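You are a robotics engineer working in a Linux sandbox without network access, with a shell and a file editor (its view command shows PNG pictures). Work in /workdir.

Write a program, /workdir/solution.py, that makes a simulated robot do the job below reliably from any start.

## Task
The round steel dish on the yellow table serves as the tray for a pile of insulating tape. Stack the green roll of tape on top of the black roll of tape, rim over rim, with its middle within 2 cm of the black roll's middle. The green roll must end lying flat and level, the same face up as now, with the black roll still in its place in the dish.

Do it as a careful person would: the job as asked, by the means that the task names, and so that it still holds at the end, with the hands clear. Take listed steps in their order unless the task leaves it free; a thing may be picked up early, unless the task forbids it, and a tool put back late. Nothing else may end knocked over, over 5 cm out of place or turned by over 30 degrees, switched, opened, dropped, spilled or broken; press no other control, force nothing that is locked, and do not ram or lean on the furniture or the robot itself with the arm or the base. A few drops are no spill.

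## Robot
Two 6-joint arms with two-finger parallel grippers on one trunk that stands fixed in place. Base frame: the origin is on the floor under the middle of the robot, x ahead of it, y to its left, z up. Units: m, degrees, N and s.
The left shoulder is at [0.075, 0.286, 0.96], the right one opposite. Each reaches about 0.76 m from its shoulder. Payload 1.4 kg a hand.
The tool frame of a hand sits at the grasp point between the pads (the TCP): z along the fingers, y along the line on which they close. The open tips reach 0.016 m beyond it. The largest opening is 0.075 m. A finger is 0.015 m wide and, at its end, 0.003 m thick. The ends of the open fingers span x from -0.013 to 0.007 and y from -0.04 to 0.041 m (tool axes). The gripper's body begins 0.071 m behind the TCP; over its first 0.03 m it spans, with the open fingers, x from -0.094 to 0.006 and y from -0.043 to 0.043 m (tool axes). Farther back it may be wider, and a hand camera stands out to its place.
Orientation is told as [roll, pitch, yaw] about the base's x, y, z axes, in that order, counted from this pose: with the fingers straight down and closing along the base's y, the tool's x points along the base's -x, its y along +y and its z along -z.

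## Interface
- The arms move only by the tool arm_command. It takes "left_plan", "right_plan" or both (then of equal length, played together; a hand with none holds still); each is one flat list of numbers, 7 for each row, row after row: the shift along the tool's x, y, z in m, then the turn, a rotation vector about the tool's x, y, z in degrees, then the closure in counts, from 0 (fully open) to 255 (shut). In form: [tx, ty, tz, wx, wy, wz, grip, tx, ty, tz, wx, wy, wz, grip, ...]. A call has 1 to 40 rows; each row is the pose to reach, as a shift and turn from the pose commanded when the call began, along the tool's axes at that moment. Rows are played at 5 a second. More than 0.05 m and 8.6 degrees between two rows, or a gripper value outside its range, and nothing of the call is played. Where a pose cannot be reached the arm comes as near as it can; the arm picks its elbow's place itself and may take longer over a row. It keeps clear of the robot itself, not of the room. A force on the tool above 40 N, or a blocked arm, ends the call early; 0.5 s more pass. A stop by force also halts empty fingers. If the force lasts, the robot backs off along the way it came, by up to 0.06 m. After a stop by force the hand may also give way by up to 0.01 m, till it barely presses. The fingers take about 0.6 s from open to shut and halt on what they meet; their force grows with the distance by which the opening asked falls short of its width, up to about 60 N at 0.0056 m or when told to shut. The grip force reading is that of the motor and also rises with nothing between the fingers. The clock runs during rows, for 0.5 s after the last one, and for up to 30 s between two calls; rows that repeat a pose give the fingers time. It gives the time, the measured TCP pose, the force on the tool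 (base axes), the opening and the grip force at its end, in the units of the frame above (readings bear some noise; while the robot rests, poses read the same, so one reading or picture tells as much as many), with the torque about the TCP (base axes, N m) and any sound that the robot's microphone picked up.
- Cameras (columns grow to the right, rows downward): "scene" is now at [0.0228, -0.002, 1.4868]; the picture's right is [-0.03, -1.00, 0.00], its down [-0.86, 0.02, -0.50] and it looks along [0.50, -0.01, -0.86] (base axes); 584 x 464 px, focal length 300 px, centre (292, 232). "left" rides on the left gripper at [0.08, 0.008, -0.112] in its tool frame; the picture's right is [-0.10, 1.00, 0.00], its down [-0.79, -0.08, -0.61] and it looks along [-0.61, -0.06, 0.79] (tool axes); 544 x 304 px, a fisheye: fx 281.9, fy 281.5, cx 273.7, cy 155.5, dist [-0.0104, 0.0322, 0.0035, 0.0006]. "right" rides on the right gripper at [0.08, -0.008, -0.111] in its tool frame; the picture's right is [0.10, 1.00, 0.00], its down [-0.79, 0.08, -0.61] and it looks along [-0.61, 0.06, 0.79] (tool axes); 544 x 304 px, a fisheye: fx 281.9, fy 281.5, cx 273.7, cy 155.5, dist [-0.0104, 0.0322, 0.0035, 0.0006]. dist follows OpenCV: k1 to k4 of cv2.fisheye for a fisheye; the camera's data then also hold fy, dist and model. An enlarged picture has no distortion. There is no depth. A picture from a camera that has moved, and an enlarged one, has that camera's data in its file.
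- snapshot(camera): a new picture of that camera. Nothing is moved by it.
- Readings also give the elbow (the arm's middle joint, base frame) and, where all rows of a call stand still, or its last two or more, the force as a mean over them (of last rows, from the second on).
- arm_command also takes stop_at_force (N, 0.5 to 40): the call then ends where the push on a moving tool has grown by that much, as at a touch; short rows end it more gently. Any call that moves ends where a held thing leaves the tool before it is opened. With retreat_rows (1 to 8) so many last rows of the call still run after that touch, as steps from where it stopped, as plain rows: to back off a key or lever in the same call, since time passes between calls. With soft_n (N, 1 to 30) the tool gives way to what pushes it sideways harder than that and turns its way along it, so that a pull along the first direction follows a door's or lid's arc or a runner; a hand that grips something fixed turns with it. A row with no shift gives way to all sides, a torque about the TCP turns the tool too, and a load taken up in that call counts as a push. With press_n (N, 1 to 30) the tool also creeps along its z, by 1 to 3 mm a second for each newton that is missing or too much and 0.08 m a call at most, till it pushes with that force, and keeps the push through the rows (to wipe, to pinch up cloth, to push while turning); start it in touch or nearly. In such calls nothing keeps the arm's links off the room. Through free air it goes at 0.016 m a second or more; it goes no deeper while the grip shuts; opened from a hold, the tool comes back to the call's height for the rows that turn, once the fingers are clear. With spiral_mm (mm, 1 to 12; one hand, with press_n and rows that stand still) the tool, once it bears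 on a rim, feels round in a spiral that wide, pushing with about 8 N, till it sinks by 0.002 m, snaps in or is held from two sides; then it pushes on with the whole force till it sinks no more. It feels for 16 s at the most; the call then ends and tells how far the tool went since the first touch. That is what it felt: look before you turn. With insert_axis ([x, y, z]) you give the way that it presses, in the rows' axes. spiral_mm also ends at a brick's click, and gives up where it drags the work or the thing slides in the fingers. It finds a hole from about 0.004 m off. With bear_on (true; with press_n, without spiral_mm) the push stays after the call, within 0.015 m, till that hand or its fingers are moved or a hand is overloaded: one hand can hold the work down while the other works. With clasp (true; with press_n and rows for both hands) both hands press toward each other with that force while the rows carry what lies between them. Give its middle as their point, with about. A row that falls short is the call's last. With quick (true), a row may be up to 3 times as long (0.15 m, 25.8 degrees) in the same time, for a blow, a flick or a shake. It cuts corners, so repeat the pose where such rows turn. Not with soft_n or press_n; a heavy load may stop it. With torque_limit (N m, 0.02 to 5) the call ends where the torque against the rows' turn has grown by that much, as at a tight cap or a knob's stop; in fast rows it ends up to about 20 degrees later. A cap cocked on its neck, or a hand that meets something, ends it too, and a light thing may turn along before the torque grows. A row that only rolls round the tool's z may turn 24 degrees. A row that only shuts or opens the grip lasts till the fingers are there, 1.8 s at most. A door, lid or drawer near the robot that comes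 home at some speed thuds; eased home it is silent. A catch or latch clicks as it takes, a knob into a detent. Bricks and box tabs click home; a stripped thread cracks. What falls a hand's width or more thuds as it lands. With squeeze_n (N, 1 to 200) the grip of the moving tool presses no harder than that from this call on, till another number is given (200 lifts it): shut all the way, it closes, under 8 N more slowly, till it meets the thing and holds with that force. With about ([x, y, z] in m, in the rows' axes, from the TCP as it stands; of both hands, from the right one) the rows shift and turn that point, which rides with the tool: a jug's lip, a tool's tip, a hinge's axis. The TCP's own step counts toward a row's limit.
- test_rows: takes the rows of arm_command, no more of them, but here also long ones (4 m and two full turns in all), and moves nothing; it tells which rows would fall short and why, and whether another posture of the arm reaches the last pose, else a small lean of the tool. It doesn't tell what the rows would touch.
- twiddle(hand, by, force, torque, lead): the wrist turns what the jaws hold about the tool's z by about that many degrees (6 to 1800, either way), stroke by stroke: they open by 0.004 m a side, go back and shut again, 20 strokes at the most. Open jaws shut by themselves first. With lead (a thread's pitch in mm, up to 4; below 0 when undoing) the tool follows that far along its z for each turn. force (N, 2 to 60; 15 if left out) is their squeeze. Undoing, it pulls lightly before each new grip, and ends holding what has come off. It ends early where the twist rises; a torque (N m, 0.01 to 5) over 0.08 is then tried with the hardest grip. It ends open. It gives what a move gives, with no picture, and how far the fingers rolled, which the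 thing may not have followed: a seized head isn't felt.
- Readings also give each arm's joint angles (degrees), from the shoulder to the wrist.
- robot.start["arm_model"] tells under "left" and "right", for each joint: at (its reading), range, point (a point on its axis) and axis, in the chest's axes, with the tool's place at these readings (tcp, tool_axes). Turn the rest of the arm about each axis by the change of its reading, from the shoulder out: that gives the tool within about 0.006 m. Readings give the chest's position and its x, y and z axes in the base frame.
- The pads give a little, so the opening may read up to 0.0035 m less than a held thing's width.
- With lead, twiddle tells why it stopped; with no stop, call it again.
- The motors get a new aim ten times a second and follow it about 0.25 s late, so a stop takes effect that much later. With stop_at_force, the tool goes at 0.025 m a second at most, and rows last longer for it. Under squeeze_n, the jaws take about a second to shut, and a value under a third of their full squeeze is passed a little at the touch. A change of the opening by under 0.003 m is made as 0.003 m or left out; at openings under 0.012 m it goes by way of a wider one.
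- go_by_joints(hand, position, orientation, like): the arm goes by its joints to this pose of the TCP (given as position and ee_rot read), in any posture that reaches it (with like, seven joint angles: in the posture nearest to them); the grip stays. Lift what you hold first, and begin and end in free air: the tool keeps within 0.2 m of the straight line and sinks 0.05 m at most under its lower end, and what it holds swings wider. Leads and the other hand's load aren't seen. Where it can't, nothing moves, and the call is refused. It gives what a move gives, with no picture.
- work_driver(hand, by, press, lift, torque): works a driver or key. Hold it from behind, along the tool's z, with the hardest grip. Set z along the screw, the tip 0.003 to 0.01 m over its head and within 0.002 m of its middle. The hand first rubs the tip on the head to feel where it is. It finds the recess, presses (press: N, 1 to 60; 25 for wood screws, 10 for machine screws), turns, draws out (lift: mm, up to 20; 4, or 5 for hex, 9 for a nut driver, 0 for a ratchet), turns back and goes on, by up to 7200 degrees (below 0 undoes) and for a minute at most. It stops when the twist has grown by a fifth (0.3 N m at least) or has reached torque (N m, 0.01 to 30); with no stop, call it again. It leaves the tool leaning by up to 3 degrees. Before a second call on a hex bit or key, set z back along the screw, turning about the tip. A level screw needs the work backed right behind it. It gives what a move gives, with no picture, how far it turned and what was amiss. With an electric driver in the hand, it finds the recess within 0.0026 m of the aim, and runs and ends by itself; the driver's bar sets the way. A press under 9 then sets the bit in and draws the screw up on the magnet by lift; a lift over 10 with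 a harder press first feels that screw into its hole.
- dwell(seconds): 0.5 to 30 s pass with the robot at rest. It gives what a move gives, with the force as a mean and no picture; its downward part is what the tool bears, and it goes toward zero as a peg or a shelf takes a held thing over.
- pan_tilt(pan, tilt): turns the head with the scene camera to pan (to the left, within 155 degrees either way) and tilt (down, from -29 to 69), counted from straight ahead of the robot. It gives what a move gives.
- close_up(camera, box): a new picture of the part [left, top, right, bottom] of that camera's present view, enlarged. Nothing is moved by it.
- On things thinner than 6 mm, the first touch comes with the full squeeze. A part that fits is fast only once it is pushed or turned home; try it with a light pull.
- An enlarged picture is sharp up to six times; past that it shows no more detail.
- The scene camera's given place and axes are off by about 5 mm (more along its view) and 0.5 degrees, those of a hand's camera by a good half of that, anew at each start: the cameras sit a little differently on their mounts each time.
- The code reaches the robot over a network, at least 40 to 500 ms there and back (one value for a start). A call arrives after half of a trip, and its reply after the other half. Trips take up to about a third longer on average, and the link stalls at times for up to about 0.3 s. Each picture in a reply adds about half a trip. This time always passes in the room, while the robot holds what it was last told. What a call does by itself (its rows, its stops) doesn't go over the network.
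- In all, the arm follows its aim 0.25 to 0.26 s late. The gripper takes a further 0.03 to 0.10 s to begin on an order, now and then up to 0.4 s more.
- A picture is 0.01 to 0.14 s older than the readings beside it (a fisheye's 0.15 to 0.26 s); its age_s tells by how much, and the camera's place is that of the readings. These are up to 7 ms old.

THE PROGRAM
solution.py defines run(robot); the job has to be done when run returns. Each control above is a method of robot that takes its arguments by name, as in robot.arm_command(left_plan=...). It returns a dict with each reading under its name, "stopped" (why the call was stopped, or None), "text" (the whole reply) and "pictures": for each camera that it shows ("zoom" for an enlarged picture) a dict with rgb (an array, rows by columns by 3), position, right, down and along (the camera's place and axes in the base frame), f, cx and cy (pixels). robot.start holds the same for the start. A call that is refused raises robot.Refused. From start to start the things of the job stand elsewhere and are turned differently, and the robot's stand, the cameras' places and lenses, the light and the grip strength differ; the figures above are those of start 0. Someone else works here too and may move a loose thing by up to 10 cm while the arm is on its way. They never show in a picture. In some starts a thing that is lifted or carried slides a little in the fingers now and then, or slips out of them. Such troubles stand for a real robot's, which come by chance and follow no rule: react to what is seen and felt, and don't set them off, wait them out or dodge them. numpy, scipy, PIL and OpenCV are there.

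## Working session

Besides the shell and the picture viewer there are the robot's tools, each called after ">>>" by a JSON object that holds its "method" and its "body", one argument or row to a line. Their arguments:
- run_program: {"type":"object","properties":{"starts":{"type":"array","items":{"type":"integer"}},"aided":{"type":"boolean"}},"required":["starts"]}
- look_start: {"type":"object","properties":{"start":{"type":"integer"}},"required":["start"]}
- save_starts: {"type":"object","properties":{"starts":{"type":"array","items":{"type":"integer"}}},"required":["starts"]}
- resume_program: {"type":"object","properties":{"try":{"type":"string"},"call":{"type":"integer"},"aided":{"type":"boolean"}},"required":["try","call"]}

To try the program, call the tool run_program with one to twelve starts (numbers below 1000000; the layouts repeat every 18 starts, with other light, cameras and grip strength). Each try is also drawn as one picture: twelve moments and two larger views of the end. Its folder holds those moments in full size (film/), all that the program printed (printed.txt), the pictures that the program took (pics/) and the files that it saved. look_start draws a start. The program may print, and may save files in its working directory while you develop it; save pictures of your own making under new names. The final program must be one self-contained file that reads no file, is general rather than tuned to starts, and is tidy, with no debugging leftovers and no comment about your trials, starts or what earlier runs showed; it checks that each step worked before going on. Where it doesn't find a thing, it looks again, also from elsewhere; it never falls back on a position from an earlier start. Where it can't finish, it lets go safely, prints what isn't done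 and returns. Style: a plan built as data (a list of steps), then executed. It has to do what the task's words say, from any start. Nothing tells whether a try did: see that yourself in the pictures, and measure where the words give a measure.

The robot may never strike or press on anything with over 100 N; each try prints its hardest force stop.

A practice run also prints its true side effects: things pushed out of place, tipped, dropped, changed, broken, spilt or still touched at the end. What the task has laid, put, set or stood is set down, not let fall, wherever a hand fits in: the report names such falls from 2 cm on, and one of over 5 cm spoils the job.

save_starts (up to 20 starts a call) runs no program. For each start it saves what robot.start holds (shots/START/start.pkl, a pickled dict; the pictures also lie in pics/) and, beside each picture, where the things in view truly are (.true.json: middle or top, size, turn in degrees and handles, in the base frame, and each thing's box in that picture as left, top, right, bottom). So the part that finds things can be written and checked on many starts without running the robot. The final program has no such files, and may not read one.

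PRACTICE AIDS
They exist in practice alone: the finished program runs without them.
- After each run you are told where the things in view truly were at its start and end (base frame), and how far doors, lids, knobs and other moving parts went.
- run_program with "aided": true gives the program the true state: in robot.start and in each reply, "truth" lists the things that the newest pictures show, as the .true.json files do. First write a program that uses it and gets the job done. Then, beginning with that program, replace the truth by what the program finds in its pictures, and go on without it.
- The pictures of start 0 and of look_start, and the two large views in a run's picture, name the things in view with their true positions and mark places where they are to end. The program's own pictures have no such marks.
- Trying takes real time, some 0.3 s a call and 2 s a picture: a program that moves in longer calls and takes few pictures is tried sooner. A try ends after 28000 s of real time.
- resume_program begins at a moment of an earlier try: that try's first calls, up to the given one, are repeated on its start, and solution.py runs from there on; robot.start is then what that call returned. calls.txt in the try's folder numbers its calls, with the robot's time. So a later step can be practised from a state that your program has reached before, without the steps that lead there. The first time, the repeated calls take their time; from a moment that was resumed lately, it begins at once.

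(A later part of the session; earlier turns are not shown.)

View /workdir/pics/scene0.png

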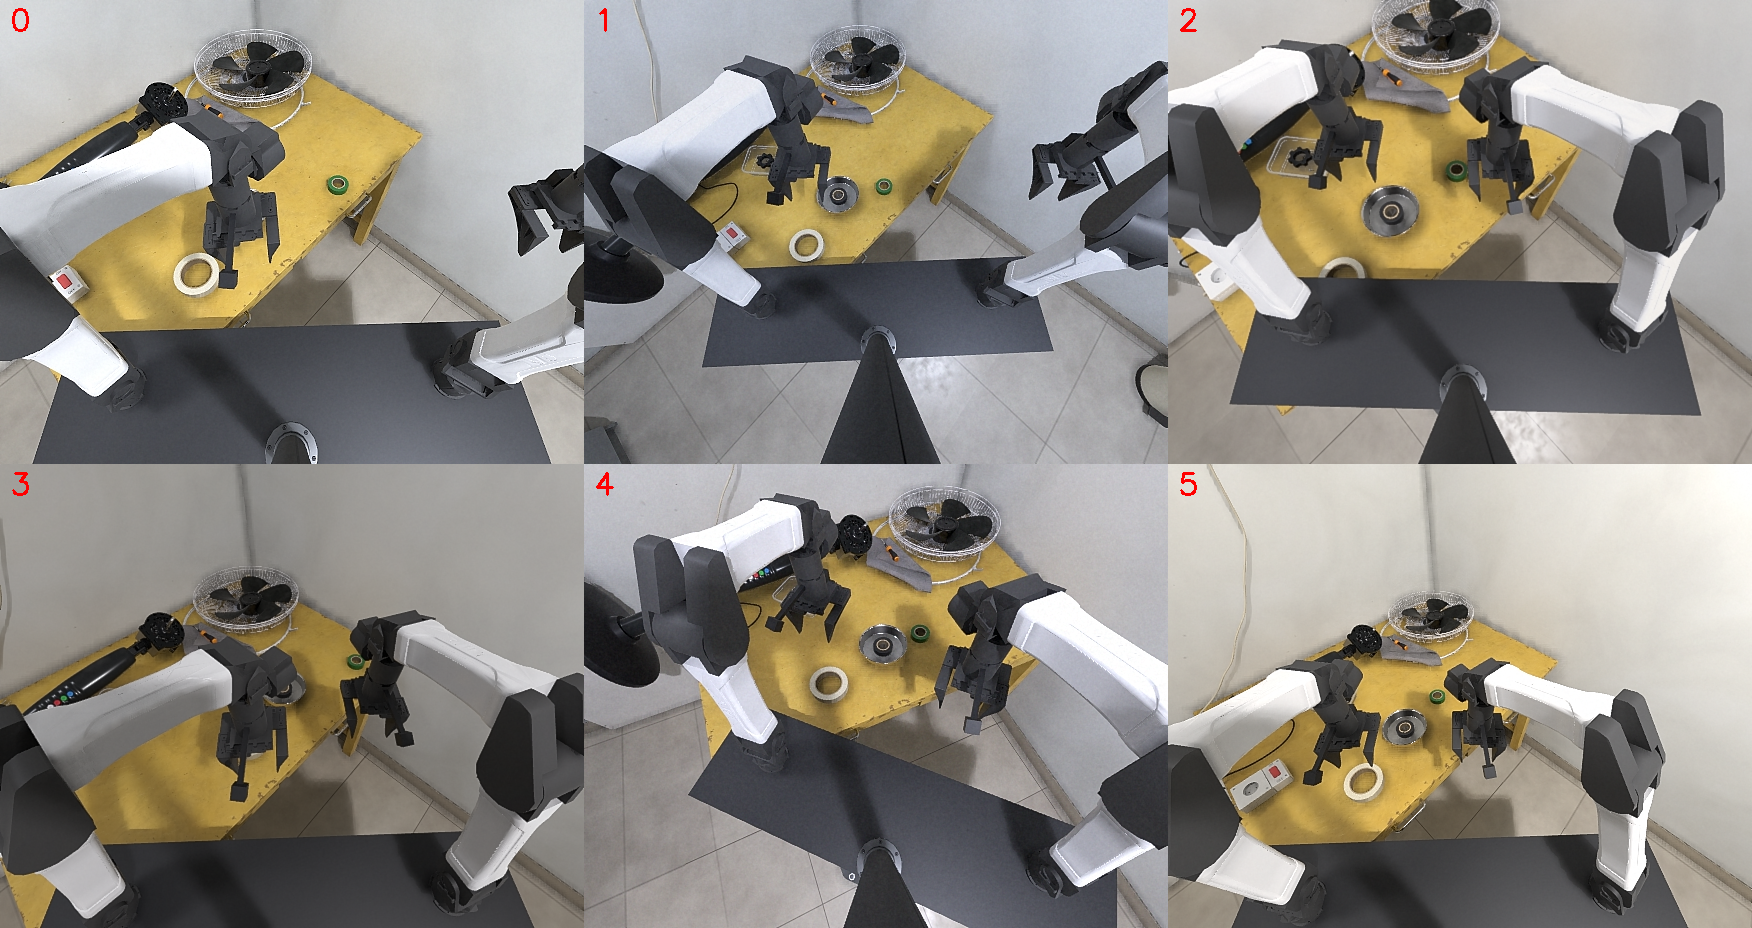

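View /workdir/pics/scene1.png

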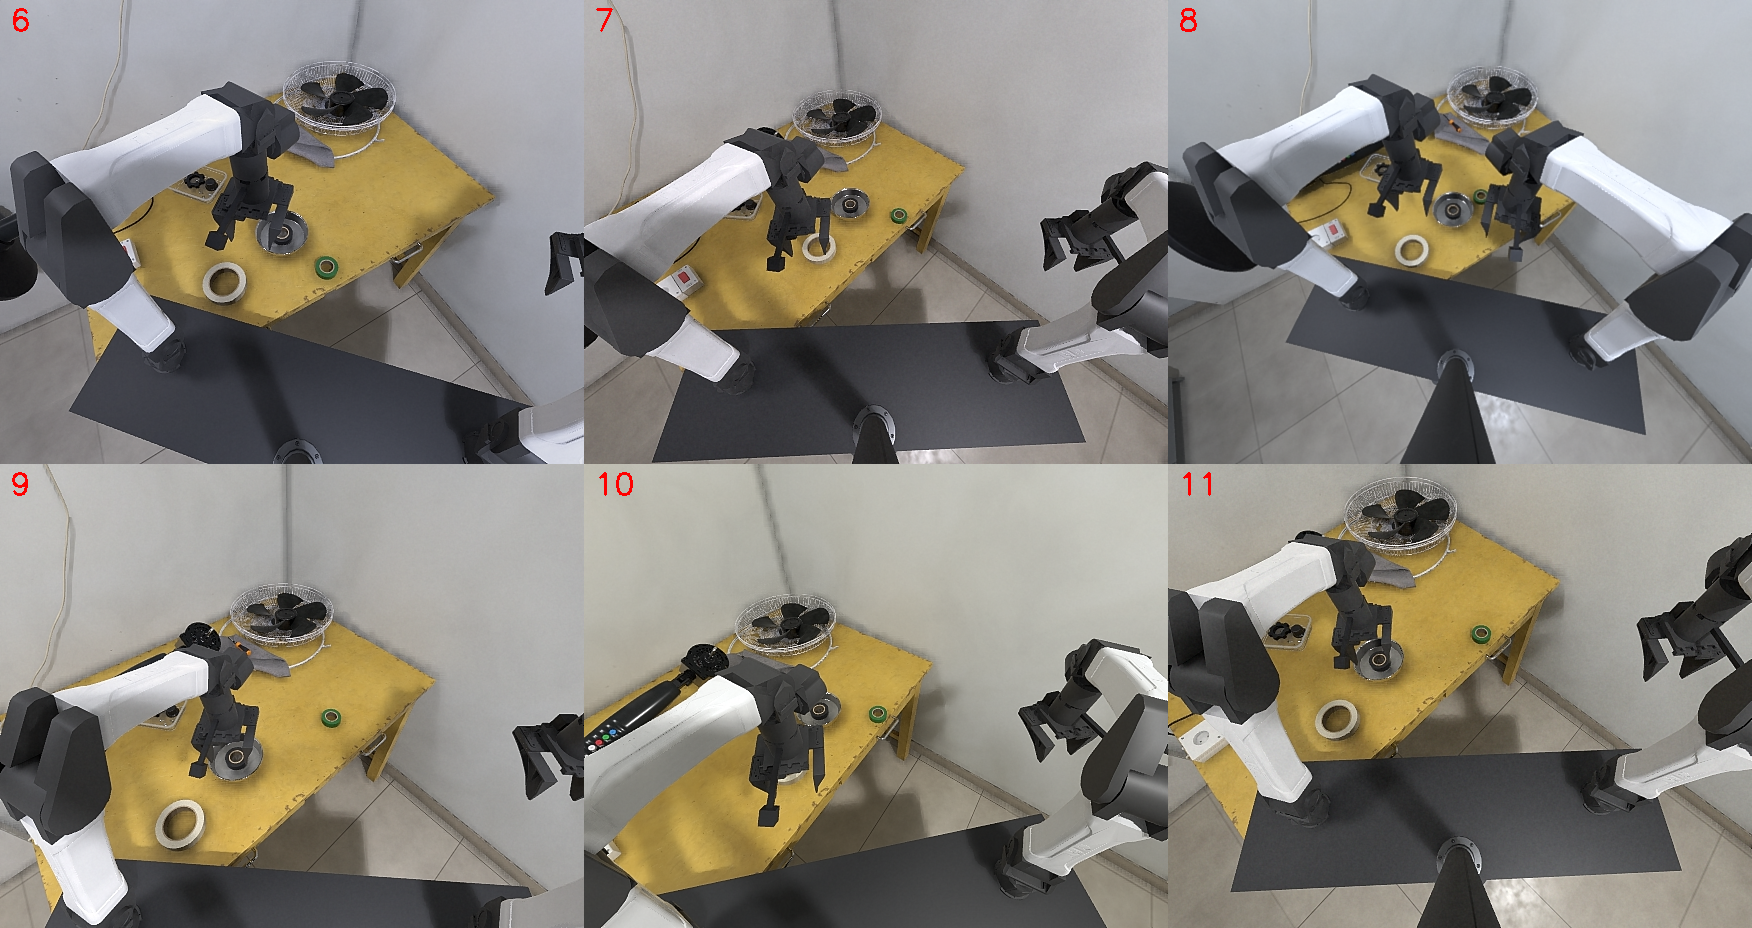

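View /workdir/pics/scene2.png

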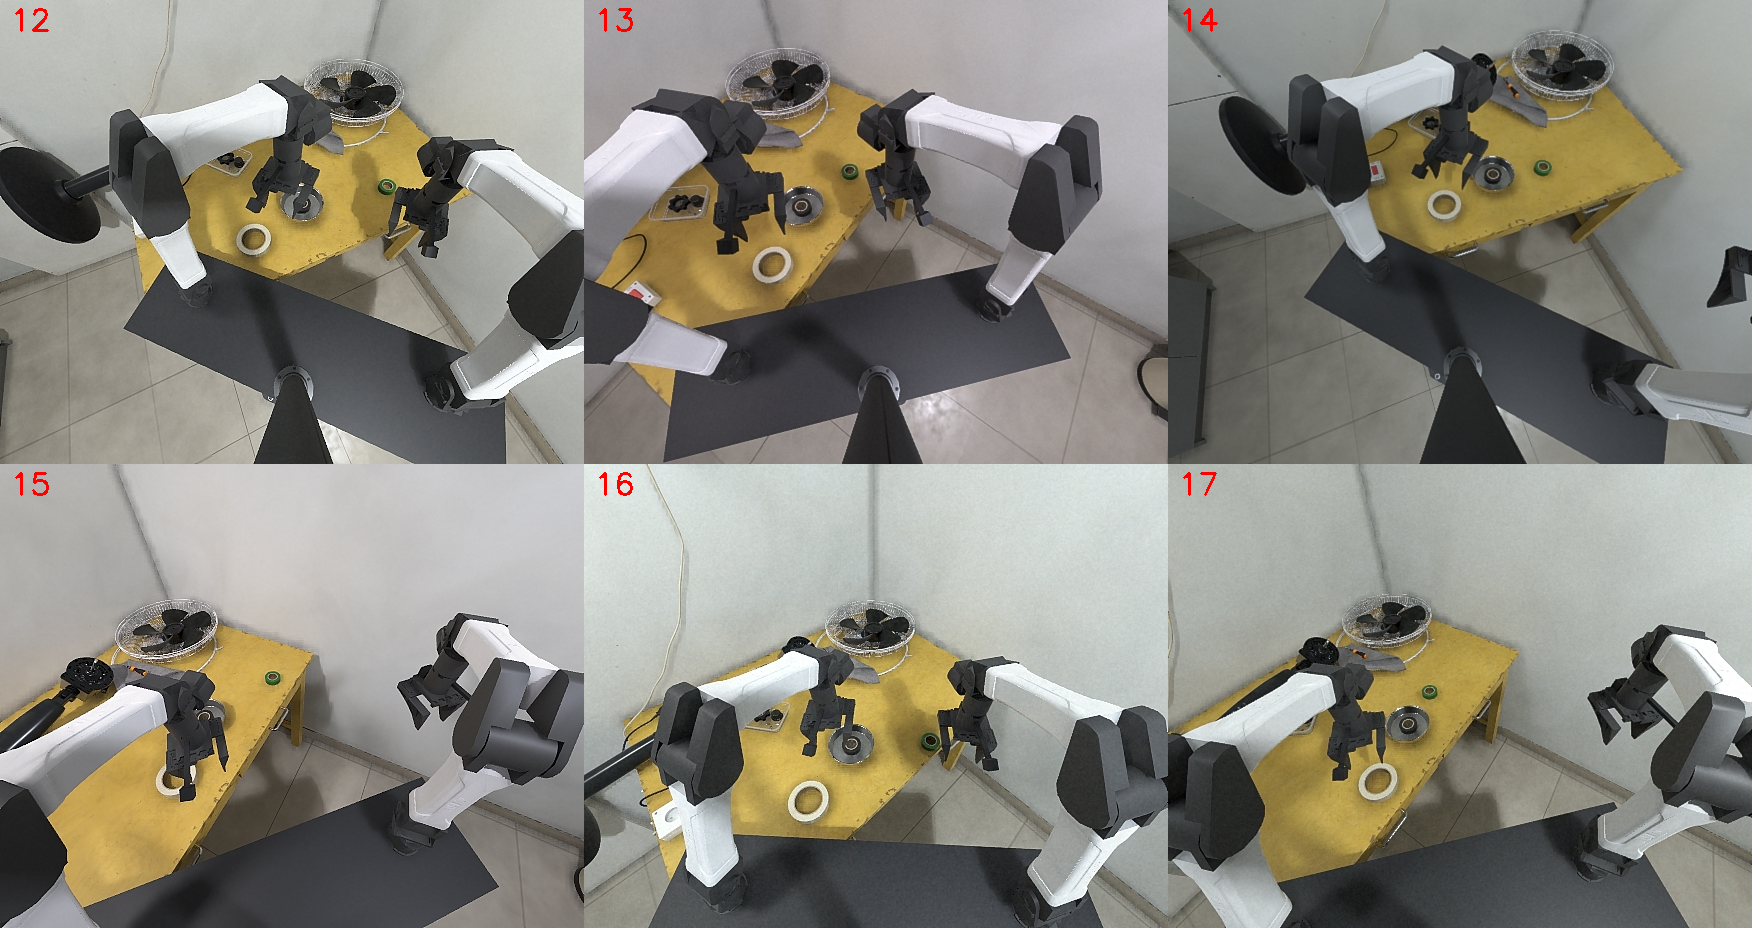

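```bash
cd /workdir; python3 - <<'E'
import json,glob,pickle
for i in range(18):
    s=pickle.load(open(f'/workdir/shots/{i}/start.pkl','rb'))
    d={}
    for c in ['scene','left','right']:
        t=json.load(open(f'/workdir/shots/{i}/pics/000_{c}.true.json'))
        for o in t['things']:
            if 'tape' in o['name'] or 'dish' in o['name']:
                d[(o['name'][:4],tuple(o['centre']),tuple(o['size']))]=1
    print(i, [round(v,2) for v in s['left_position']], [round(v,2) for v in s['right_position']], s['left_ee_rot'], s['head pan, tilt'])
    print('    ',list(d))
E
```

```text
0 [0.26, 0.07, 0.98] [0.26, -0.47, 1.0] [-0.6, 0.3, -0.2] [-1.6, 59.7]
     [('insu', (0.596, -0.157, 0.769), (0.062, 0.062, 0.019)), ('insu', (0.496, 0.126, 0.783), (0.062, 0.062, 0.019)), ('mask', (0.316, 0.229, 0.772), (0.112, 0.112, 0.025)), ('stee', (0.496, 0.126, 0.781), (0.15, 0.146, 0.042))]
1 [0.3, 0.15, 1.01] [0.28, -0.44, 1.0] [-0.8, -0.3, -0.1] [-2.2, 68.7]
     [('insu', (0.471, -0.045, 0.769), (0.062, 0.062, 0.019)), ('insu', (0.43, 0.122, 0.783), (0.062, 0.062, 0.019)), ('mask', (0.25, 0.224, 0.772), (0.112, 0.112, 0.025)), ('stee', (0.43, 0.122, 0.781), (0.15, 0.146, 0.042))]
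2 [0.37, 0.24, 0.94] [0.33, -0.07, 0.94] [0.4, 0.5, 0.0] [1.3, 67.1]
     [('insu', (0.501, 0.027, 0.769), (0.062, 0.062, 0.019)), ('insu', (0.357, 0.194, 0.783), (0.062, 0.062, 0.019)), ('stee', (0.357, 0.194, 0.781), (0.15, 0.146, 0.042)), ('mask', (0.177, 0.297, 0.772), (0.112, 0.112, 0.025))]
3 [0.27, 0.06, 0.98] [0.35, -0.19, 0.96] [0.2, -0.3, -0.2] [-1.8, 52.1]
     [('insu', (0.752, -0.265, 0.769), (0.062, 0.062, 0.019)), ('insu', (0.621, 0.001, 0.783), (0.062, 0.062, 0.019)), ('mask', (0.441, 0.104, 0.772), (0.112, 0.112, 0.025)), ('stee', (0.621, 0.001, 0.781), (0.15, 0.146, 0.042))]
4 [0.34, 0.32, 0.97] [0.27, -0.04, 0.98] [0.4, 0.0, -0.5] [21.1, 63.3]
     [('insu', (0.6, 0.104, 0.769), (0.062, 0.062, 0.019)), ('insu', (0.497, 0.196, 0.783), (0.062, 0.062, 0.019)), ('mask', (0.317, 0.299, 0.772), (0.112, 0.112, 0.025)), ('stee', (0.497, 0.196, 0.781), (0.15, 0.146, 0.042))]
5 [0.31, 0.24, 0.96] [0.33, -0.06, 0.94] [-0.5, -0.1, -0.2] [-1.7, 48.8]
     [('insu', (0.677, 0.068, 0.769), (0.062, 0.062, 0.019)), ('insu', (0.52, 0.173, 0.783), (0.062, 0.062, 0.019)), ('mask', (0.339, 0.276, 0.772), (0.112, 0.112, 0.025)), ('stee', (0.52, 0.173, 0.781), (0.15, 0.146, 0.042))]
6 [0.28, 0.18, 1.01] [0.37, -0.45, 0.94] [-0.7, -0.1, 0.0] [15.9, 57.7]
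     [('insu', (0.381, 0.033, 0.769), (0.062, 0.062, 0.019)), ('insu', (0.443, 0.179, 0.783), (0.062, 0.062, 0.019)), ('mask', (0.263, 0.282, 0.772), (0.112, 0.112, 0.025)), ('stee', (0.443, 0.179, 0.781), (0.15, 0.146, 0.042))]
7 [0.3, 0.15, 1.01] [0.26, -0.47, 0.97] [-0.2, 0.3, 0.0] [-1.7, 56.1]
     [('insu', (0.576, -0.114, 0.769), (0.062, 0.062, 0.019)), ('insu', (0.621, 0.072, 0.783), (0.062, 0.062, 0.019)), ('mask', (0.441, 0.175, 0.772), (0.112, 0.112, 0.025)), ('stee', (0.621, 0.072, 0.781), (0.15, 0.146, 0.042))]
8 [0.28, 0.18, 1.02] [0.26, -0.06, 1.0] [-0.5, 0.1, 0.1] [12.1, 63.5]
     [('insu', (0.53, 0.028, 0.769), (0.062, 0.062, 0.019)), ('insu', (0.433, 0.118, 0.783), (0.062, 0.062, 0.019)), ('mask', (0.253, 0.221, 0.772), (0.112, 0.112, 0.025)), ('stee', (0.433, 0.118, 0.781), (0.15, 0.146, 0.042))]
9 [0.36, 0.17, 0.94] [0.28, -0.44, 1.01] [0.0, 0.6, 0.0] [3.5, 47.4]
     [('insu', (0.61, -0.088, 0.769), (0.062, 0.062, 0.019)), ('insu', (0.441, 0.181, 0.783), (0.062, 0.062, 0.019)), ('stee', (0.441, 0.181, 0.781), (0.15, 0.146, 0.042)), ('mask', (0.261, 0.284, 0.772), (0.112, 0.112, 0.025))]
10 [0.26, 0.09, 1.01] [0.25, -0.47, 0.97] [-0.3, -0.1, 0.0] [-10.3, 48.6]
     [('insu', (0.584, -0.127, 0.769), (0.062, 0.062, 0.019)), ('insu', (0.624, 0.069, 0.783), (0.062, 0.062, 0.019)), ('mask', (0.444, 0.171, 0.772), (0.112, 0.112, 0.025)), ('stee', (0.624, 0.069, 0.781), (0.15, 0.146, 0.042))]
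11 [0.38, 0.19, 0.94] [0.28, -0.44, 1.0] [-0.2, -0.1, -0.2] [-2.4, 64.7]
     [('insu', (0.574, -0.095, 0.769), (0.062, 0.062, 0.019)), ('insu', (0.474, 0.219, 0.783), (0.062, 0.062, 0.019)), ('stee', (0.474, 0.219, 0.781), (0.15, 0.146, 0.042)), ('mask', (0.294, 0.321, 0.772), (0.112, 0.112, 0.025))]
12 [0.29, 0.16, 1.0] [0.36, -0.15, 0.94] [-0.5, -0.1, 0.0] [20.6, 63.4]
     [('insu', (0.657, -0.108, 0.769), (0.062, 0.062, 0.019)), ('insu', (0.463, 0.159, 0.783), (0.062, 0.062, 0.019)), ('mask', (0.283, 0.262, 0.772), (0.112, 0.112, 0.025)), ('stee', (0.463, 0.159, 0.781), (0.15, 0.146, 0.042))]
13 [0.29, 0.17, 1.02] [0.31, -0.13, 0.96] [0.1, -0.3, -0.2] [-12.5, 64.1]
     [('insu', (0.624, -0.037, 0.769), (0.062, 0.062, 0.019)), ('insu', (0.497, 0.144, 0.783), (0.062, 0.062, 0.019)), ('mask', (0.317, 0.246, 0.772), (0.112, 0.112, 0.025)), ('stee', (0.497, 0.144, 0.781), (0.15, 0.146, 0.042))]
14 [0.33, 0.22, 0.98] [0.28, -0.43, 0.99] [-0.4, 0.1, 0.0] [25.8, 65.7]
     [('insu', (0.66, 0.005, 0.769), (0.062, 0.062, 0.019)), ('insu', (0.537, 0.156, 0.783), (0.062, 0.062, 0.019)), ('mask', (0.357, 0.258, 0.772), (0.112, 0.112, 0.025)), ('stee', (0.537, 0.156, 0.781), (0.15, 0.146, 0.042))]
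15 [0.32, 0.08, 0.94] [0.25, -0.48, 0.97] [-0.4, 0.0, -0.2] [-19.4, 50.7]
     [('insu', (0.72, -0.185, 0.769), (0.062, 0.062, 0.019)), ('insu', (0.598, 0.095, 0.783), (0.062, 0.062, 0.019)), ('mask', (0.418, 0.197, 0.772), (0.112, 0.112, 0.025)), ('stee', (0.598, 0.095, 0.781), (0.15, 0.146, 0.042))]
16 [0.37, 0.14, 0.94] [0.34, -0.2, 0.94] [0.4, -0.2, 0.1] [2.3, 49.3]
     [('insu', (0.486, -0.165, 0.769), (0.062, 0.062, 0.019)), ('insu', (0.452, 0.1, 0.783), (0.062, 0.062, 0.019)), ('stee', (0.452, 0.1, 0.781), (0.15, 0.146, 0.042)), ('mask', (0.272, 0.202, 0.772), (0.112, 0.112, 0.025))]
17 [0.36, 0.16, 0.94] [0.27, -0.46, 0.99] [-0.6, -0.1, 0.0] [-12.0, 49.1]
     [('insu', (0.711, -0.03, 0.769), (0.062, 0.062, 0.019)), ('insu', (0.558, 0.063, 0.783), (0.062, 0.062, 0.019)), ('mask', (0.378, 0.166, 0.772), (0.112, 0.112, 0.025)), ('stee', (0.558, 0.063, 0.781), (0.15, 0.146, 0.042))]
```

```bash
cd /workdir; cat > solution.py <<'E'
import numpy as np
def run(robot):
    s=robot.start
    print([m for m in dir(robot) if not m.startswith('_')])
    print(s.keys())
    r=robot.close_up(camera='scene', box=[130,90,250,210]); print(r['text']); print({k:v for k,v in r['pictures']['zoom'].items() if k!='rgb'}, r['pictures']['zoom']['rgb'].shape, r.keys())
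    r=robot.close_up(camera='scene', box=[200,150,310,250])
    r=robot.close_up(camera='scene', box=[280,110,380,230])
    r=robot.close_up(camera='left', box=[130,0,310,120]);print({k:v for k,v in r['pictures']['zoom'].items() if k!='rgb'}, r['pictures']['zoom']['rgb'].shape)
    r=robot.close_up(camera='right', box=[270,130,370,220])
    r=robot.test_rows(left_plan=[-0.4,0,0.1,0,0,0,0]); print(r)
    r=robot.arm_command(left_plan=[0,0,-0.04,0,0,0,0,0,0,-0.08,0,0,0,0]); print(r['text']); print(r.keys(), r['pictures'].keys())
    r=robot.snapshot(camera='left'); print(r['text'], r.keys())
    r=robot.pan_tilt(pan=0,tilt=50); print(r['text'][-200:], r['pictures'].keys())
    r=robot.go_by_joints(hand='left', position=[0.3,0.35,1.05], orientation=[0,0,90]); print(r['text'], r['pictures'].keys())
    r=robot.close_up(camera='scene', box=[0,130,200,330])
E
```

```text
(no output)
```

>>> {"method": "run_program", "body": {
  "starts": [2],
  "aided": true
}}

```text
start 2: the program crashed; ended at 5 s after 10 calls; force stops 0; side effects: none; picture: runs/002_start2/film.png
truly, at the start (base frame, m): insulating tape middle [0.501, 0.027, 0.769], turned -163.0 degrees; insulating tape middle [0.357, 0.194, 0.783], turned -45.0 degrees; steel parts dish middle [0.357, 0.194, 0.781], turned -45.0 degrees; masking tape middle [0.177, 0.297, 0.772], turned -45.0 degrees; cover screw middle [0.499, 0.416, 0.767], turned -10.0 degrees; cover screw middle [0.482, 0.43, 0.767], turned 120.0 degrees; spinner knob middle [0.536, 0.425, 0.777], turned -45.0 degrees; cover screw middle [0.5, 0.446, 0.767], turned -160.0 degrees; left table drawer middle [0.265, 0.286, 0.658], slid to 0.0 (shut 0.0, open 0.34); parts tub middle [0.523, 0.465, 0.78], turned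 173.0 degrees; guard nut middle [0.542, 0.488, 0.77], turned -37.0 degrees; socket switch middle [0.228, 0.542, 0.794], turned to -12.0 degrees (shut -12.0, open 12.0); high speed button middle [0.538, 0.592, 0.843], slid to -0.0 (shut 0.0, open 0.007); medium speed button middle [0.524, 0.605, 0.841], slid to -0.0 (shut 0.0, open 0.007); low speed button middle [0.509, 0.618, 0.839], slid to -0.0 (shut 0.0, open 0.007); tilt knob middle [0.723, 0.434, 0.831], turned to -0.0 degrees (shut -180.0, open 90.0)
truly, at the end (base frame, m): insulating tape middle [0.501, 0.027, 0.769], turned -163.0 degrees; insulating tape middle [0.357, 0.194, 0.783], turned -45.0 degrees; steel parts dish middle [0.357, 0.194, 0.781], turned -45.0 degrees; masking tape middle [0.177, 0.297, 0.772], turned -45.0 degrees; spinner knob middle [0.536, 0.425, 0.777], turned -45.0 degrees; parts tub middle [0.523, 0.465, 0.78], turned 173.0 degrees; left table drawer middle [0.265, 0.286, 0.658], slid to 0.0 (shut 0.0, open 0.34); guard nut middle [0.542, 0.488, 0.77], turned -37.0 degrees; socket switch middle [0.228, 0.542, 0.794], turned to -12.0 degrees (shut -12.0, open 12.0); high speed button middle [0.538, 0.592, 0.843], slid to -0.0 (shut 0.0, open 0.007); right table drawer middle [0.65, -0.099, 0.658], slid to 0.0 (shut 0.0, open 0.34); medium speed button middle [0.524, 0.605, 0.841], slid to -0.0 (shut 0.0, open 0.007); low speed button middle [0.509, 0.618, 0.839], slid to -0.0 (shut 0.0, open 0.007); tilt knob middle [0.723, 0.434, 0.831], turned to -0.0 degrees (shut -180.0, open 90.0); off button middle [0.495, 0.632, 0.837], slid to -0.0 (shut 0.0, open 0.007)
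truly, parts that move: left table drawer slides from 0 (shut) to 340 (open) mm: 0 at the start, 0 to 0 on the way, 0 at the end; socket switch turns from -12 (shut) to 12 (open) degrees: -12 at the start, -12 to -12 on the way, -12 at the end; high speed button slides from 0 (shut) to 7 (open) mm: -0 at the start, -0 to -0 on the way, -0 at the end; medium speed button slides from 0 (shut) to 7 (open) mm: -0 at the start, -0 to -0 on the way, -0 at the end; low speed button slides from 0 (shut) to 7 (open) mm: -0 at the start, -0 to -0 on the way, -0 at the end; tilt knob turns from -180 (shut) to 90 (open) degrees: -0 at the start, -0 to -0 on the way, -0 at the end; right table drawer slides from 0 (shut) to 340 (open) mm: 0 at the start, 0 to 0 on the way, 0 at the end; off button slides from 0 (shut) to 7 (open) mm: -0 at the start, -0 to -0 on the way, -0 at the end
615, 0.844]], 'moves': 'slides', 'axis': [0.49, 0.42, -0.76], 'now': -0.0, 'shut_open': [0.0, 0.007]}, {'name': 'tilt knob', 'centre': [0.723, 0.434, 0.831], 'handles': [[0.723, 0.434, 0.831]], 'moves': 'turns', 'axis': [0.47, 0.6, 0.64], 'pivot': [0.734, 0.448, 0.845], 'now': -0.0, 'shut_open': [-180.0, 90.0]}], 'pictures': {}}
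time_s: 3.1
left_position: [0.3682, 0.2414, 1.0125]
left_ee_rot: [0.5, 0.9, -0.1]
left_force: [-5.2, 1.3, -3.2]
left_torque: [0.0, -0.06, -0.04]
left_gripper_width: 0.0751
left_grasp_force: 0.0
left_joint angles: [9.6, 20.6, 0.0, 73.0, 87.4, 90.3, 9.4]
left_elbow: [0.1708, 0.2811, 1.2072]
right_position: [0.328, -0.0675, 0.9361]
right_ee_rot: [-0.1, -0.5, 0.3]
right_force: [-0.1, 0.3, -0.9]
right_torque: [0.03, 0.0, 0.0]
right_gripper_width: 0.0751
right_grasp_force: 0.2
right_joint angles: [36.9, 26.1, 0.0, 82.2, 71.3, 90.3, 36.6]
right_elbow: [0.1691, -0.218, 1.1971]
left joints allow a turn about the tool's z of: [130.0, -110.0]
chest position: [-0.0, -0.0001, 0.9602]
chest axes: [[1.0, 0.0, 0.0], [0.0, 1.0, 0.0], [0.0, 0.0, 1.0]]
head pan, tilt: [1.3, 67.1]
dict_keys(['stopped', 'text', 'time_s', 'left_position', 'left_ee_rot', 'left_force', 'left_torque', 'left_gripper_width', 'left_grasp_force', 'left_joint angles', 'left_elbow', 'right_position', 'right_ee_rot', 'right_force', 'right_torque', 'right_gripper_width', 'right_grasp_force', 'right_joint angles', 'right_elbow', "left joints allow a turn about the tool's z of", 'chest position', 'chest axes', 'head pan, tilt', 'truth', 'pictures']) dict_keys([])
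taken dict_keys(['stopped', 'text', 'taken', 'truth', 'pictures'])
, 0.0, 82.2, 71.3, 90.3, 36.6]
right_elbow: [0.1691, -0.218, 1.1971]
chest position: [-0.0, -0.0001, 0.9602]
chest axes: [[1.0, 0.0, 0.0], [0.0, 1.0, 0.0], [0.0, 0.0, 1.0]]
head pan, tilt: [0.0, 49.9] dict_keys([])
Traceback (most recent call last):
  File "solution.py", line 15, in run
    r=robot.go_by_joints(hand='left', position=[0.3,0.35,1.05], orientation=[0,0,90]); print(r['text'], r['pictures'].keys())
Refused: it found no way there; nothing moved
```

```bash
cd /workdir; ls runs/002_start2 runs/002_start2/pics; head -c 2500 runs/002_start2/printed.txt | cut -c1-900; cat runs/002_start2/calls.txt | cut -c1-200
cat > montage.py <<'E'
import sys,cv2,numpy as np
def montage(files,out,cols=3,w=560):
    ims=[]
    for f in files:
        im=cv2.imread(f) if isinstance(f,str) else f
        s=w/im.shape[1]
        im=cv2.resize(im,(w,int(im.shape[0]*s)),interpolation=cv2.INTER_AREA if s<1 else cv2.INTER_CUBIC)
        if isinstance(f,str): cv2.putText(im,f.split('/')[-1][:-4]+' '+f.split('/')[-3][-12:],(4,14),0,0.45,(0,0,255),1)
        ims.append(im)
    rows=[]
    for i in range(0,len(ims),cols):
        r=ims[i:i+cols]; h=max(x.shape[0] for x in r)
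        r=[np.pad(x,((0,h-x.shape[0]),(0,0),(0,0))) for x in r]
        while len(r)<cols: r.append(np.zeros_like(r[0]))
        rows.append(np.hstack(r))
    cv2.imwrite(out,np.vstack(rows))
if __name__=='__main__':
    montage(sys.argv[4:],sys.argv[1],int(sys.argv[2]),int(sys.argv[3]))
E
python3 montage.py pics/m.png 3 560 runs/002_start2/pics/*zoom*.png runs/002_start2/pics/*left.png
```

```text
runs/002_start2:
calls.txt
film
film.png
pics
printed.txt
solution.py

runs/002_start2/pics:
000_left.json
000_left.png
000_right.json
000_right.png
000_scene.json
000_scene.png
001_zoom.json
001_zoom.png
002_zoom.json
002_zoom.png
003_zoom.json
003_zoom.png
004_zoom.json
004_zoom.png
005_zoom.json
005_zoom.png
008_left.json
008_left.png
['Refused', 'start']
dict_keys(['stopped', 'text', 'time_s', 'left_position', 'left_ee_rot', 'left_force', 'left_torque', 'left_gripper_width', 'left_grasp_force', 'left_joint angles', 'left_elbow', 'right_position', 'right_ee_rot', 'right_force', 'right_torque', 'right_gripper_width', 'right_grasp_force', 'right_joint angles', 'right_elbow', 'chest position', 'chest axes', 'head pan, tilt', 'truth', 'pictures', 'arm_model'])
3.87 times; it has an f, cx and cy of its own
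{'position': array([1.3400e-02, 1.4000e-03, 1.4785e+00]), 'right': array([ 0.0231, -0.9997,  0.    ]), 'down': array([-0.921 , -0.0213, -0.389 ]), 'along': array([ 0.3888,  0.009 , -0.9213]), 'f': 1143.9, 'cx': 686.4, 'cy': 549.1, 'age_s': 0.025} (464, 584, 3) dict_keys(['stopped', 'text', '3.87 times; it has an f, cx and cy of its own', 'truth', 'pictures'])
{'position': array([0.2906, 0.2486, 1.0489]), 'right': array([0.0971, 0.9953, 0.0057]), 'down': array([ 0.7926, -0.0809,  0.6044]), 'along': array([ 0.602 , -0.0542, -0.7967]), 'f': 702.9, 'cx': 442.1, 'cy': 556.3, 'age_s': 0.185} (544, 544, 3)
{'stopped': None, 'text': 'left hand would fall short: row 1 (row 1: joint 4 at its end (1 is at the shoulder); short by 0.27 m and 0.0 degrees; no clear posture reaches the last pose from here)', 'left hand would fall short': 'row 1 (row 1: joint 4 at its end (1 is at the shoulder); short by 0.27 m and 0.0 degrees; no clear posture reaches the last pose from here)', 'truth': [{'name': 'insulating tape', 'centre': [0.501, 0.027, 0.769], 'size': [0.062, 0.062, 0.019], 'yaw': -163.0, 'tilt': 0, 'foot_top_z': [0.76, 0.779]}, {'name': 'insulating tape', 'centre': [0.357, 0.194, 0.783], 'size': [0.062, 0.062, 0.019], 'yaw': -45.0, 'tilt': 0, 'foot_top_z': [0.774, 0.793]}, {'name': 'steel parts dish', 'centre': [0.357, 0.194, 0.781], 'size': [0.15, 0.146, 0.042], 'yaw': -45.0, 'tilt': 0, 'foot_top_z': [0.76, 0.802]}, {'name': 'masking tape', 'centre': [0.177, 0.297, 0.772], 'size': [0.112, 0.1
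1 0.1 s close_up
2 0.5 s close_up
3 0.8 s close_up
4 1.2 s close_up
5 1.6 s close_up
6 1.9 s test_rows
7 3.1 s arm_command
8 3.3 s snapshot
9 4.9 s pan_tilt
```

View /workdir/pics/m.png

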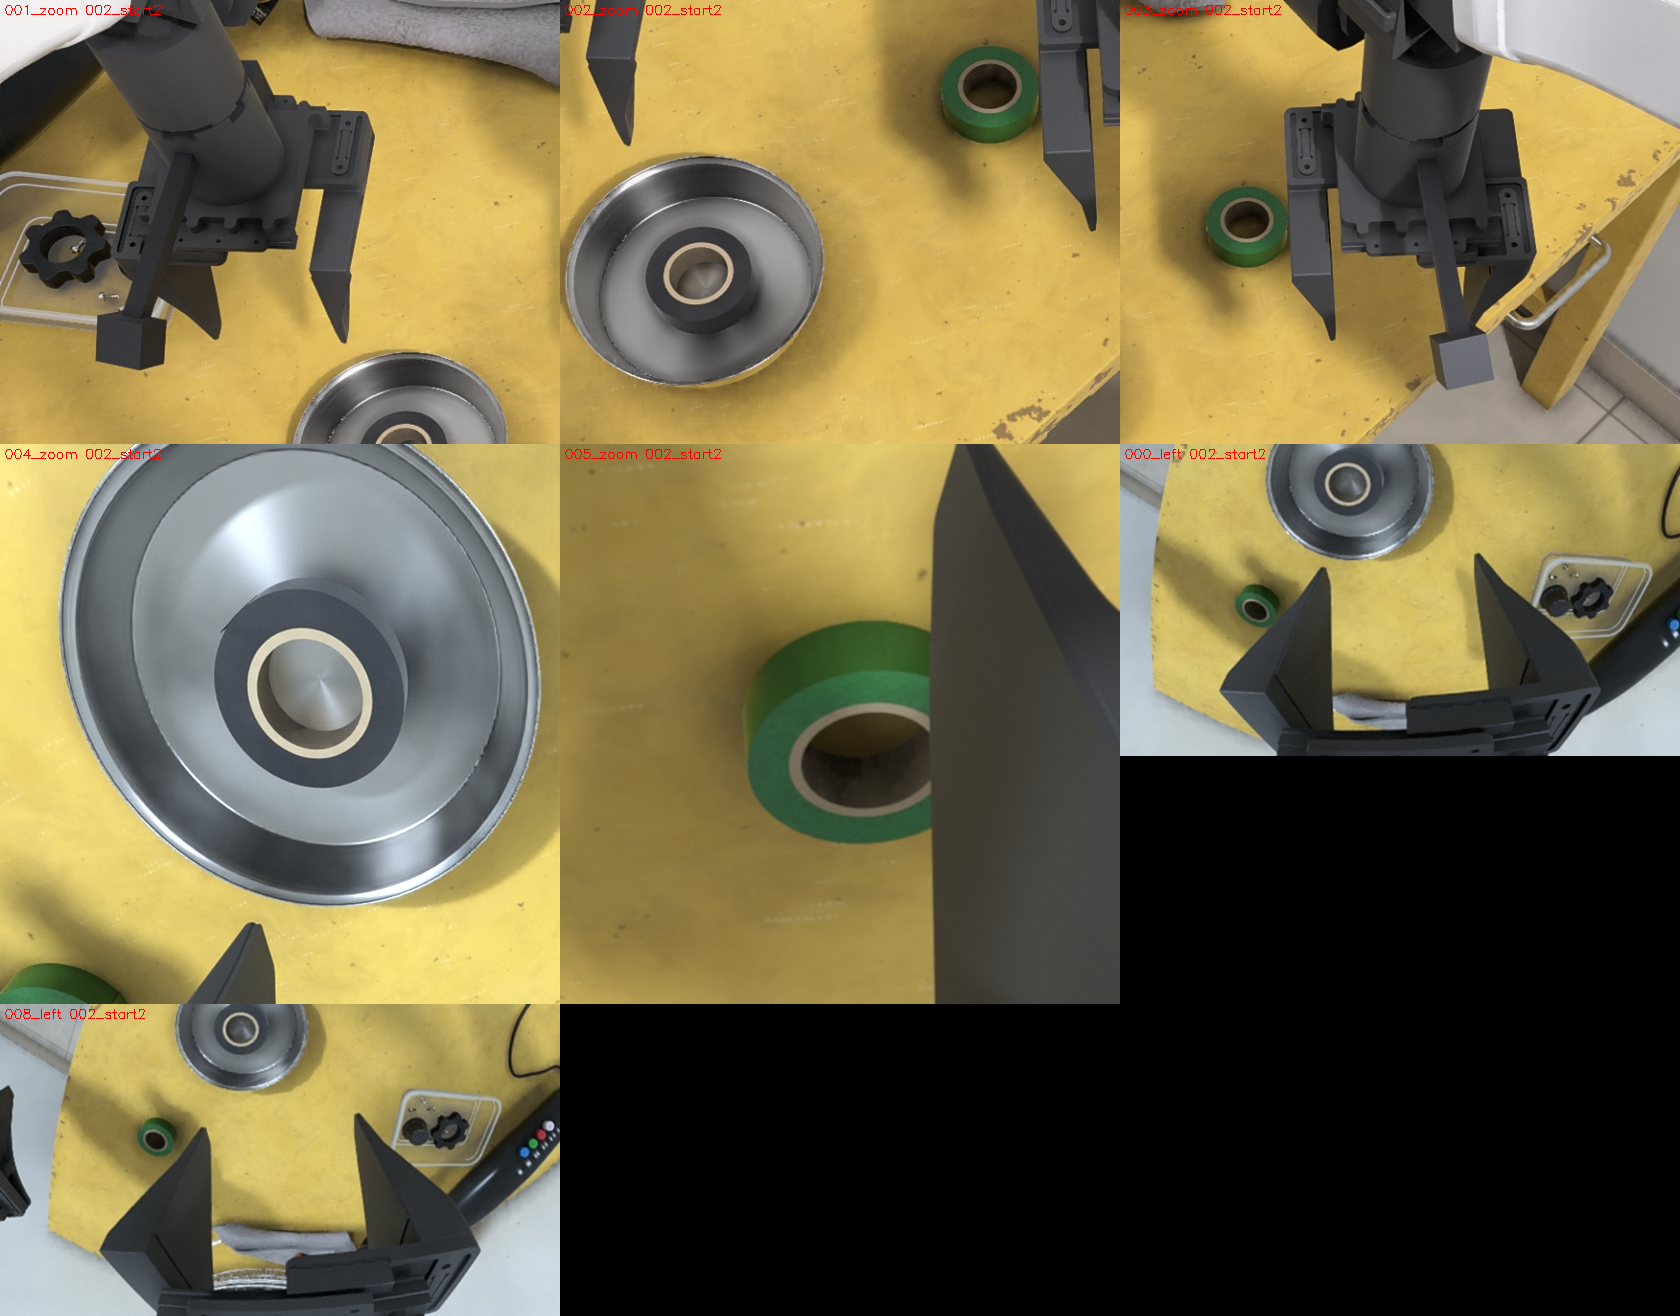

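View /workdir/runs/002_start2/film.png

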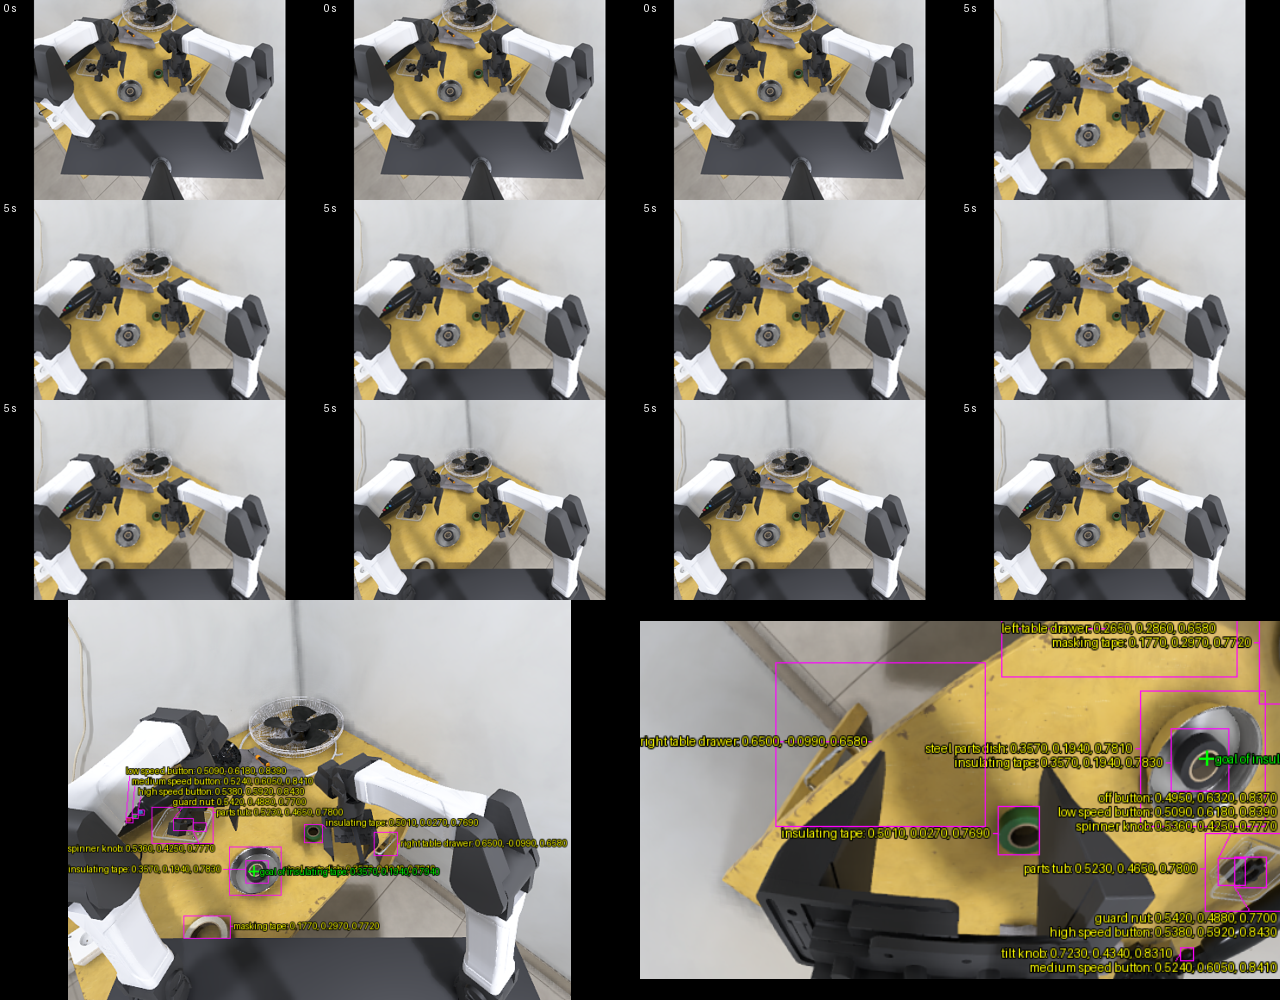

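```bash
cd /workdir; ls runs/002_start2/film; python3 -c "
import cv2,glob
for f in sorted(glob.glob('runs/002_start2/film/*'))[:2]: print(f, cv2.imread(f).shape)
import pickle,numpy as np
for i in range(18):
    s=pickle.load(open(f'shots/{i}/start.pkl','rb'))
    p=s['pictures']
    print(i,p['scene']['position'],p['scene']['f'],p['scene']['rgb'].shape,p['left']['f'],p['left']['dist'],p['left']['rgb'].shape, p['right']['f'])
"
```

```text
00_0s.png
01_0s.png
02_0s.png
03_5s.png
04_5s.png
05_5s.png
06_5s.png
07_5s.png
08_5s.png
09_5s.png
10_5s.png
11_5s.png
runs/002_start2/film/00_0s.png (400, 640, 3)
runs/002_start2/film/01_0s.png (400, 640, 3)
0 [ 0.0228 -0.002   1.4868] 299.9 (464, 584, 3) 281.9 [-0.0104  0.0322  0.0035  0.0006] (304, 544, 3) 281.9
1 [ 0.0113 -0.0022  1.477 ] 219.1 (464, 584, 3) 281.9 [-0.0104  0.0322  0.0035  0.0006] (304, 544, 3) 281.9
2 [1.3400e-02 1.4000e-03 1.4785e+00] 295.8 (464, 584, 3) 281.9 [-0.0104  0.0322  0.0035  0.0006] (304, 544, 3) 281.9
3 [ 0.0312 -0.0024  1.4965] 280.6 (464, 584, 3) 281.9 [-0.0104  0.0322  0.0035  0.0006] (304, 544, 3) 281.9
4 [0.0141 0.0232 1.4827] 269.8 (464, 584, 3) 281.9 [-0.0104  0.0322  0.0035  0.0006] (304, 544, 3) 281.9
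5 [ 0.0344 -0.0023  1.501 ] 248.6 (464, 584, 3) 281.9 [-0.0104  0.0322  0.0035  0.0006] (304, 544, 3) 281.9
6 [0.0224 0.0196 1.4893] 288.8 (464, 584, 3) 281.9 [-0.0104  0.0322  0.0035  0.0006] (304, 544, 3) 281.9
7 [ 0.0268 -0.0022  1.4913] 238.2 (464, 584, 3) 281.9 [-0.0104  0.0322  0.0035  0.0006] (304, 544, 3) 281.9
8 [0.0168 0.0134 1.4824] 217.7 (464, 584, 3) 281.9 [-0.0104  0.0322  0.0035  0.0006] (304, 544, 3) 281.9
9 [0.0356 0.005  1.503 ] 289.1 (464, 584, 3) 281.9 [-0.0104  0.0322  0.0035  0.0006] (304, 544, 3) 281.9
10 [ 0.0333 -0.0144  1.5015] 269.2 (464, 584, 3) 281.9 [-0.0104  0.0322  0.0035  0.0006] (304, 544, 3) 281.9
11 [ 0.0165 -0.0027  1.4811] 274.2 (464, 584, 3) 281.9 [-0.0104  0.0322  0.0035  0.0006] (304, 544, 3) 281.9
12 [0.0141 0.0227 1.4825] 236.5 (464, 584, 3) 281.9 [-0.0104  0.0322  0.0035  0.0006] (304, 544, 3) 281.9
13 [ 0.0158 -0.0137  1.4818] 243.9 (464, 584, 3) 281.9 [-0.0104  0.0322  0.0035  0.0006] (304, 544, 3) 281.9
14 [0.0092 0.0266 1.48  ] 237.8 (464, 584, 3) 281.9 [-0.0104  0.0322  0.0035  0.0006] (304, 544, 3) 281.9
15 [ 0.0282 -0.026   1.4985] 249.5 (464, 584, 3) 281.9 [-0.0104  0.0322  0.0035  0.0006] (304, 544, 3) 281.9
16 [0.034  0.0033 1.5004] 247.8 (464, 584, 3) 281.9 [-0.0104  0.0322  0.0035  0.0006] (304, 544, 3) 281.9
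17 [ 0.0325 -0.0166  1.5008] 249.2 (464, 584, 3) 281.9 [-0.0104  0.0322  0.0035  0.0006] (304, 544, 3) 281.9
```

```bash
cd /workdir; cat > kin.py <<'E'
import numpy as np, pickle, json
from scipy.spatial.transform import Rotation as Rot
DOWN=np.diag([-1.,1,-1])
def rotm(axis,deg):
    return Rot.from_rotvec(np.asarray(axis,float)*np.radians(deg)).as_matrix()
def tool_from_rpy(rpy): return Rot.from_euler('xyz',rpy,degrees=True).as_matrix()@DOWN
def rpy_from_tool(R): return Rot.from_matrix(R@DOWN).as_euler('xyz',degrees=True)
def lean_pose(az,lean): return rotm([0,0,1],az)@rotm([0,1,0],-lean)@DOWN
class Kin:
    def __init__(s,start,hand):
        m=start['arm_model'][hand]
        C=np.array(start['chest axes']).T; c=np.array(start['chest position'])
        idx=[i for i in range(7) if np.linalg.norm(m['axis'][i])>0.5]; s.idx=idx
        s.at=np.array(m['at'])[idx]; s.rng=np.array(m['range'])[idx]
        s.pt=np.array(m['point'])[idx]@C.T+c; s.ax=np.array(m['axis'])[idx]@C.T
        s.ax/=np.linalg.norm(s.ax,axis=1)[:,None]
        s.tcp=C@m['tcp']+c; s.R=Rot.from_matrix(C@np.array(m['tool_axes']).T).as_matrix()
    def fk(s,q):
        R=np.eye(3); t=np.zeros(3); P=[];A=[]
        for p,a,d in zip(s.pt,s.ax,q-s.at):
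            P.append(R@p+t); A.append(R@a)
            Ri=rotm(a,d); t=t+R@(p-Ri@p); R=R@Ri
        return R@s.tcp+t,R@s.R,np.array(P),np.array(A)
    def ik(s,p,R,q0=None,margin=2,it=60):
        q=(s.at if q0 is None else q0).copy()
        for _ in range(it):
            p1,R1,P,A=s.fk(q)
            e=np.r_[p-p1,0.2*Rot.from_matrix(R@R1.T).as_rotvec()]
            if np.linalg.norm(e)<2e-4: break
            J=np.vstack([np.cross(A,p1-P).T,0.2*A.T])
            dq=np.degrees(np.linalg.solve(J.T@J+1e-4*np.eye(6),J.T@e))
            dq*=min(1,15/np.abs(dq).max())
            q=np.clip(q+dq,s.rng[:,0]+margin,s.rng[:,1]-margin)
        return q,np.linalg.norm(e)
def load(i): return pickle.load(open(f'/workdir/shots/{i}/start.pkl','rb'))
def truth(i):
    d={}
    for c in ['scene','left','right']:
        for o in json.load(open(f'/workdir/shots/{i}/pics/000_{c}.true.json'))['things']:
            n=o['name']
            if n=='insulating tape': n='green' if o['centre'][2]<0.775 else 'black'
            d[n]=np.array(o['centre'])
    return d
E
python3 - <<'E'
from kin import *
s=load(0)
for h,sg in (('left',1),('right',-1)):
    k=Kin(s,h); print(np.round(k.R-tool_from_rpy(s[h+'_ee_rot']),3).max())
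    for z in (0.772,0.81,0.85):
      out=[]
      for lean in (0,10,20,30,35,40,45,50,55):
        r=0.4;q=None
        while True:
            az=-sg*25
            p=np.array([0.06+r*np.cos(np.radians(az)),sg*0.3+r*np.sin(np.radians(az)),z])
            q1,e=k.ik(p,lean_pose(az,lean),q)
            if e>1e-3 or q1[2]>150: break
            q=q1;r+=0.002
        out.append((lean,round(r,3)))
      print(h,z,out,np.round(q))
E
```

```text
-0.0
left 0.772 [(0, 0.492), (10, 0.534), (20, 0.576), (30, 0.618), (35, 0.64), (40, 0.658), (45, 0.678), (50, 0.694), (55, 0.71)] [25. 92. 14. 20. 90. -0.]
left 0.81 [(0, 0.486), (10, 0.528), (20, 0.572), (30, 0.614), (35, 0.636), (40, 0.656), (45, 0.674), (50, 0.692), (55, 0.71)] [25. 87. 14. 24. 90. -0.]
left 0.85 [(0, 0.474), (10, 0.52), (20, 0.562), (30, 0.606), (35, 0.628), (40, 0.65), (45, 0.67), (50, 0.688), (55, 0.706)] [25. 83. 14. 28. 90. -0.]
0.001
right 0.772 [(0, 0.492), (10, 0.534), (20, 0.576), (30, 0.62), (35, 0.64), (40, 0.658), (45, 0.678), (50, 0.694), (55, 0.71)] [25. 92. 14. 20. 90.  0.]
right 0.81 [(0, 0.486), (10, 0.528), (20, 0.572), (30, 0.614), (35, 0.636), (40, 0.656), (45, 0.674), (50, 0.694), (55, 0.71)] [25. 87. 14. 24. 90.  0.]
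right 0.85 [(0, 0.476), (10, 0.52), (20, 0.562), (30, 0.606), (35, 0.628), (40, 0.65), (45, 0.67), (50, 0.688), (55, 0.706)] [25. 82. 16. 27. 90.  0.]
```

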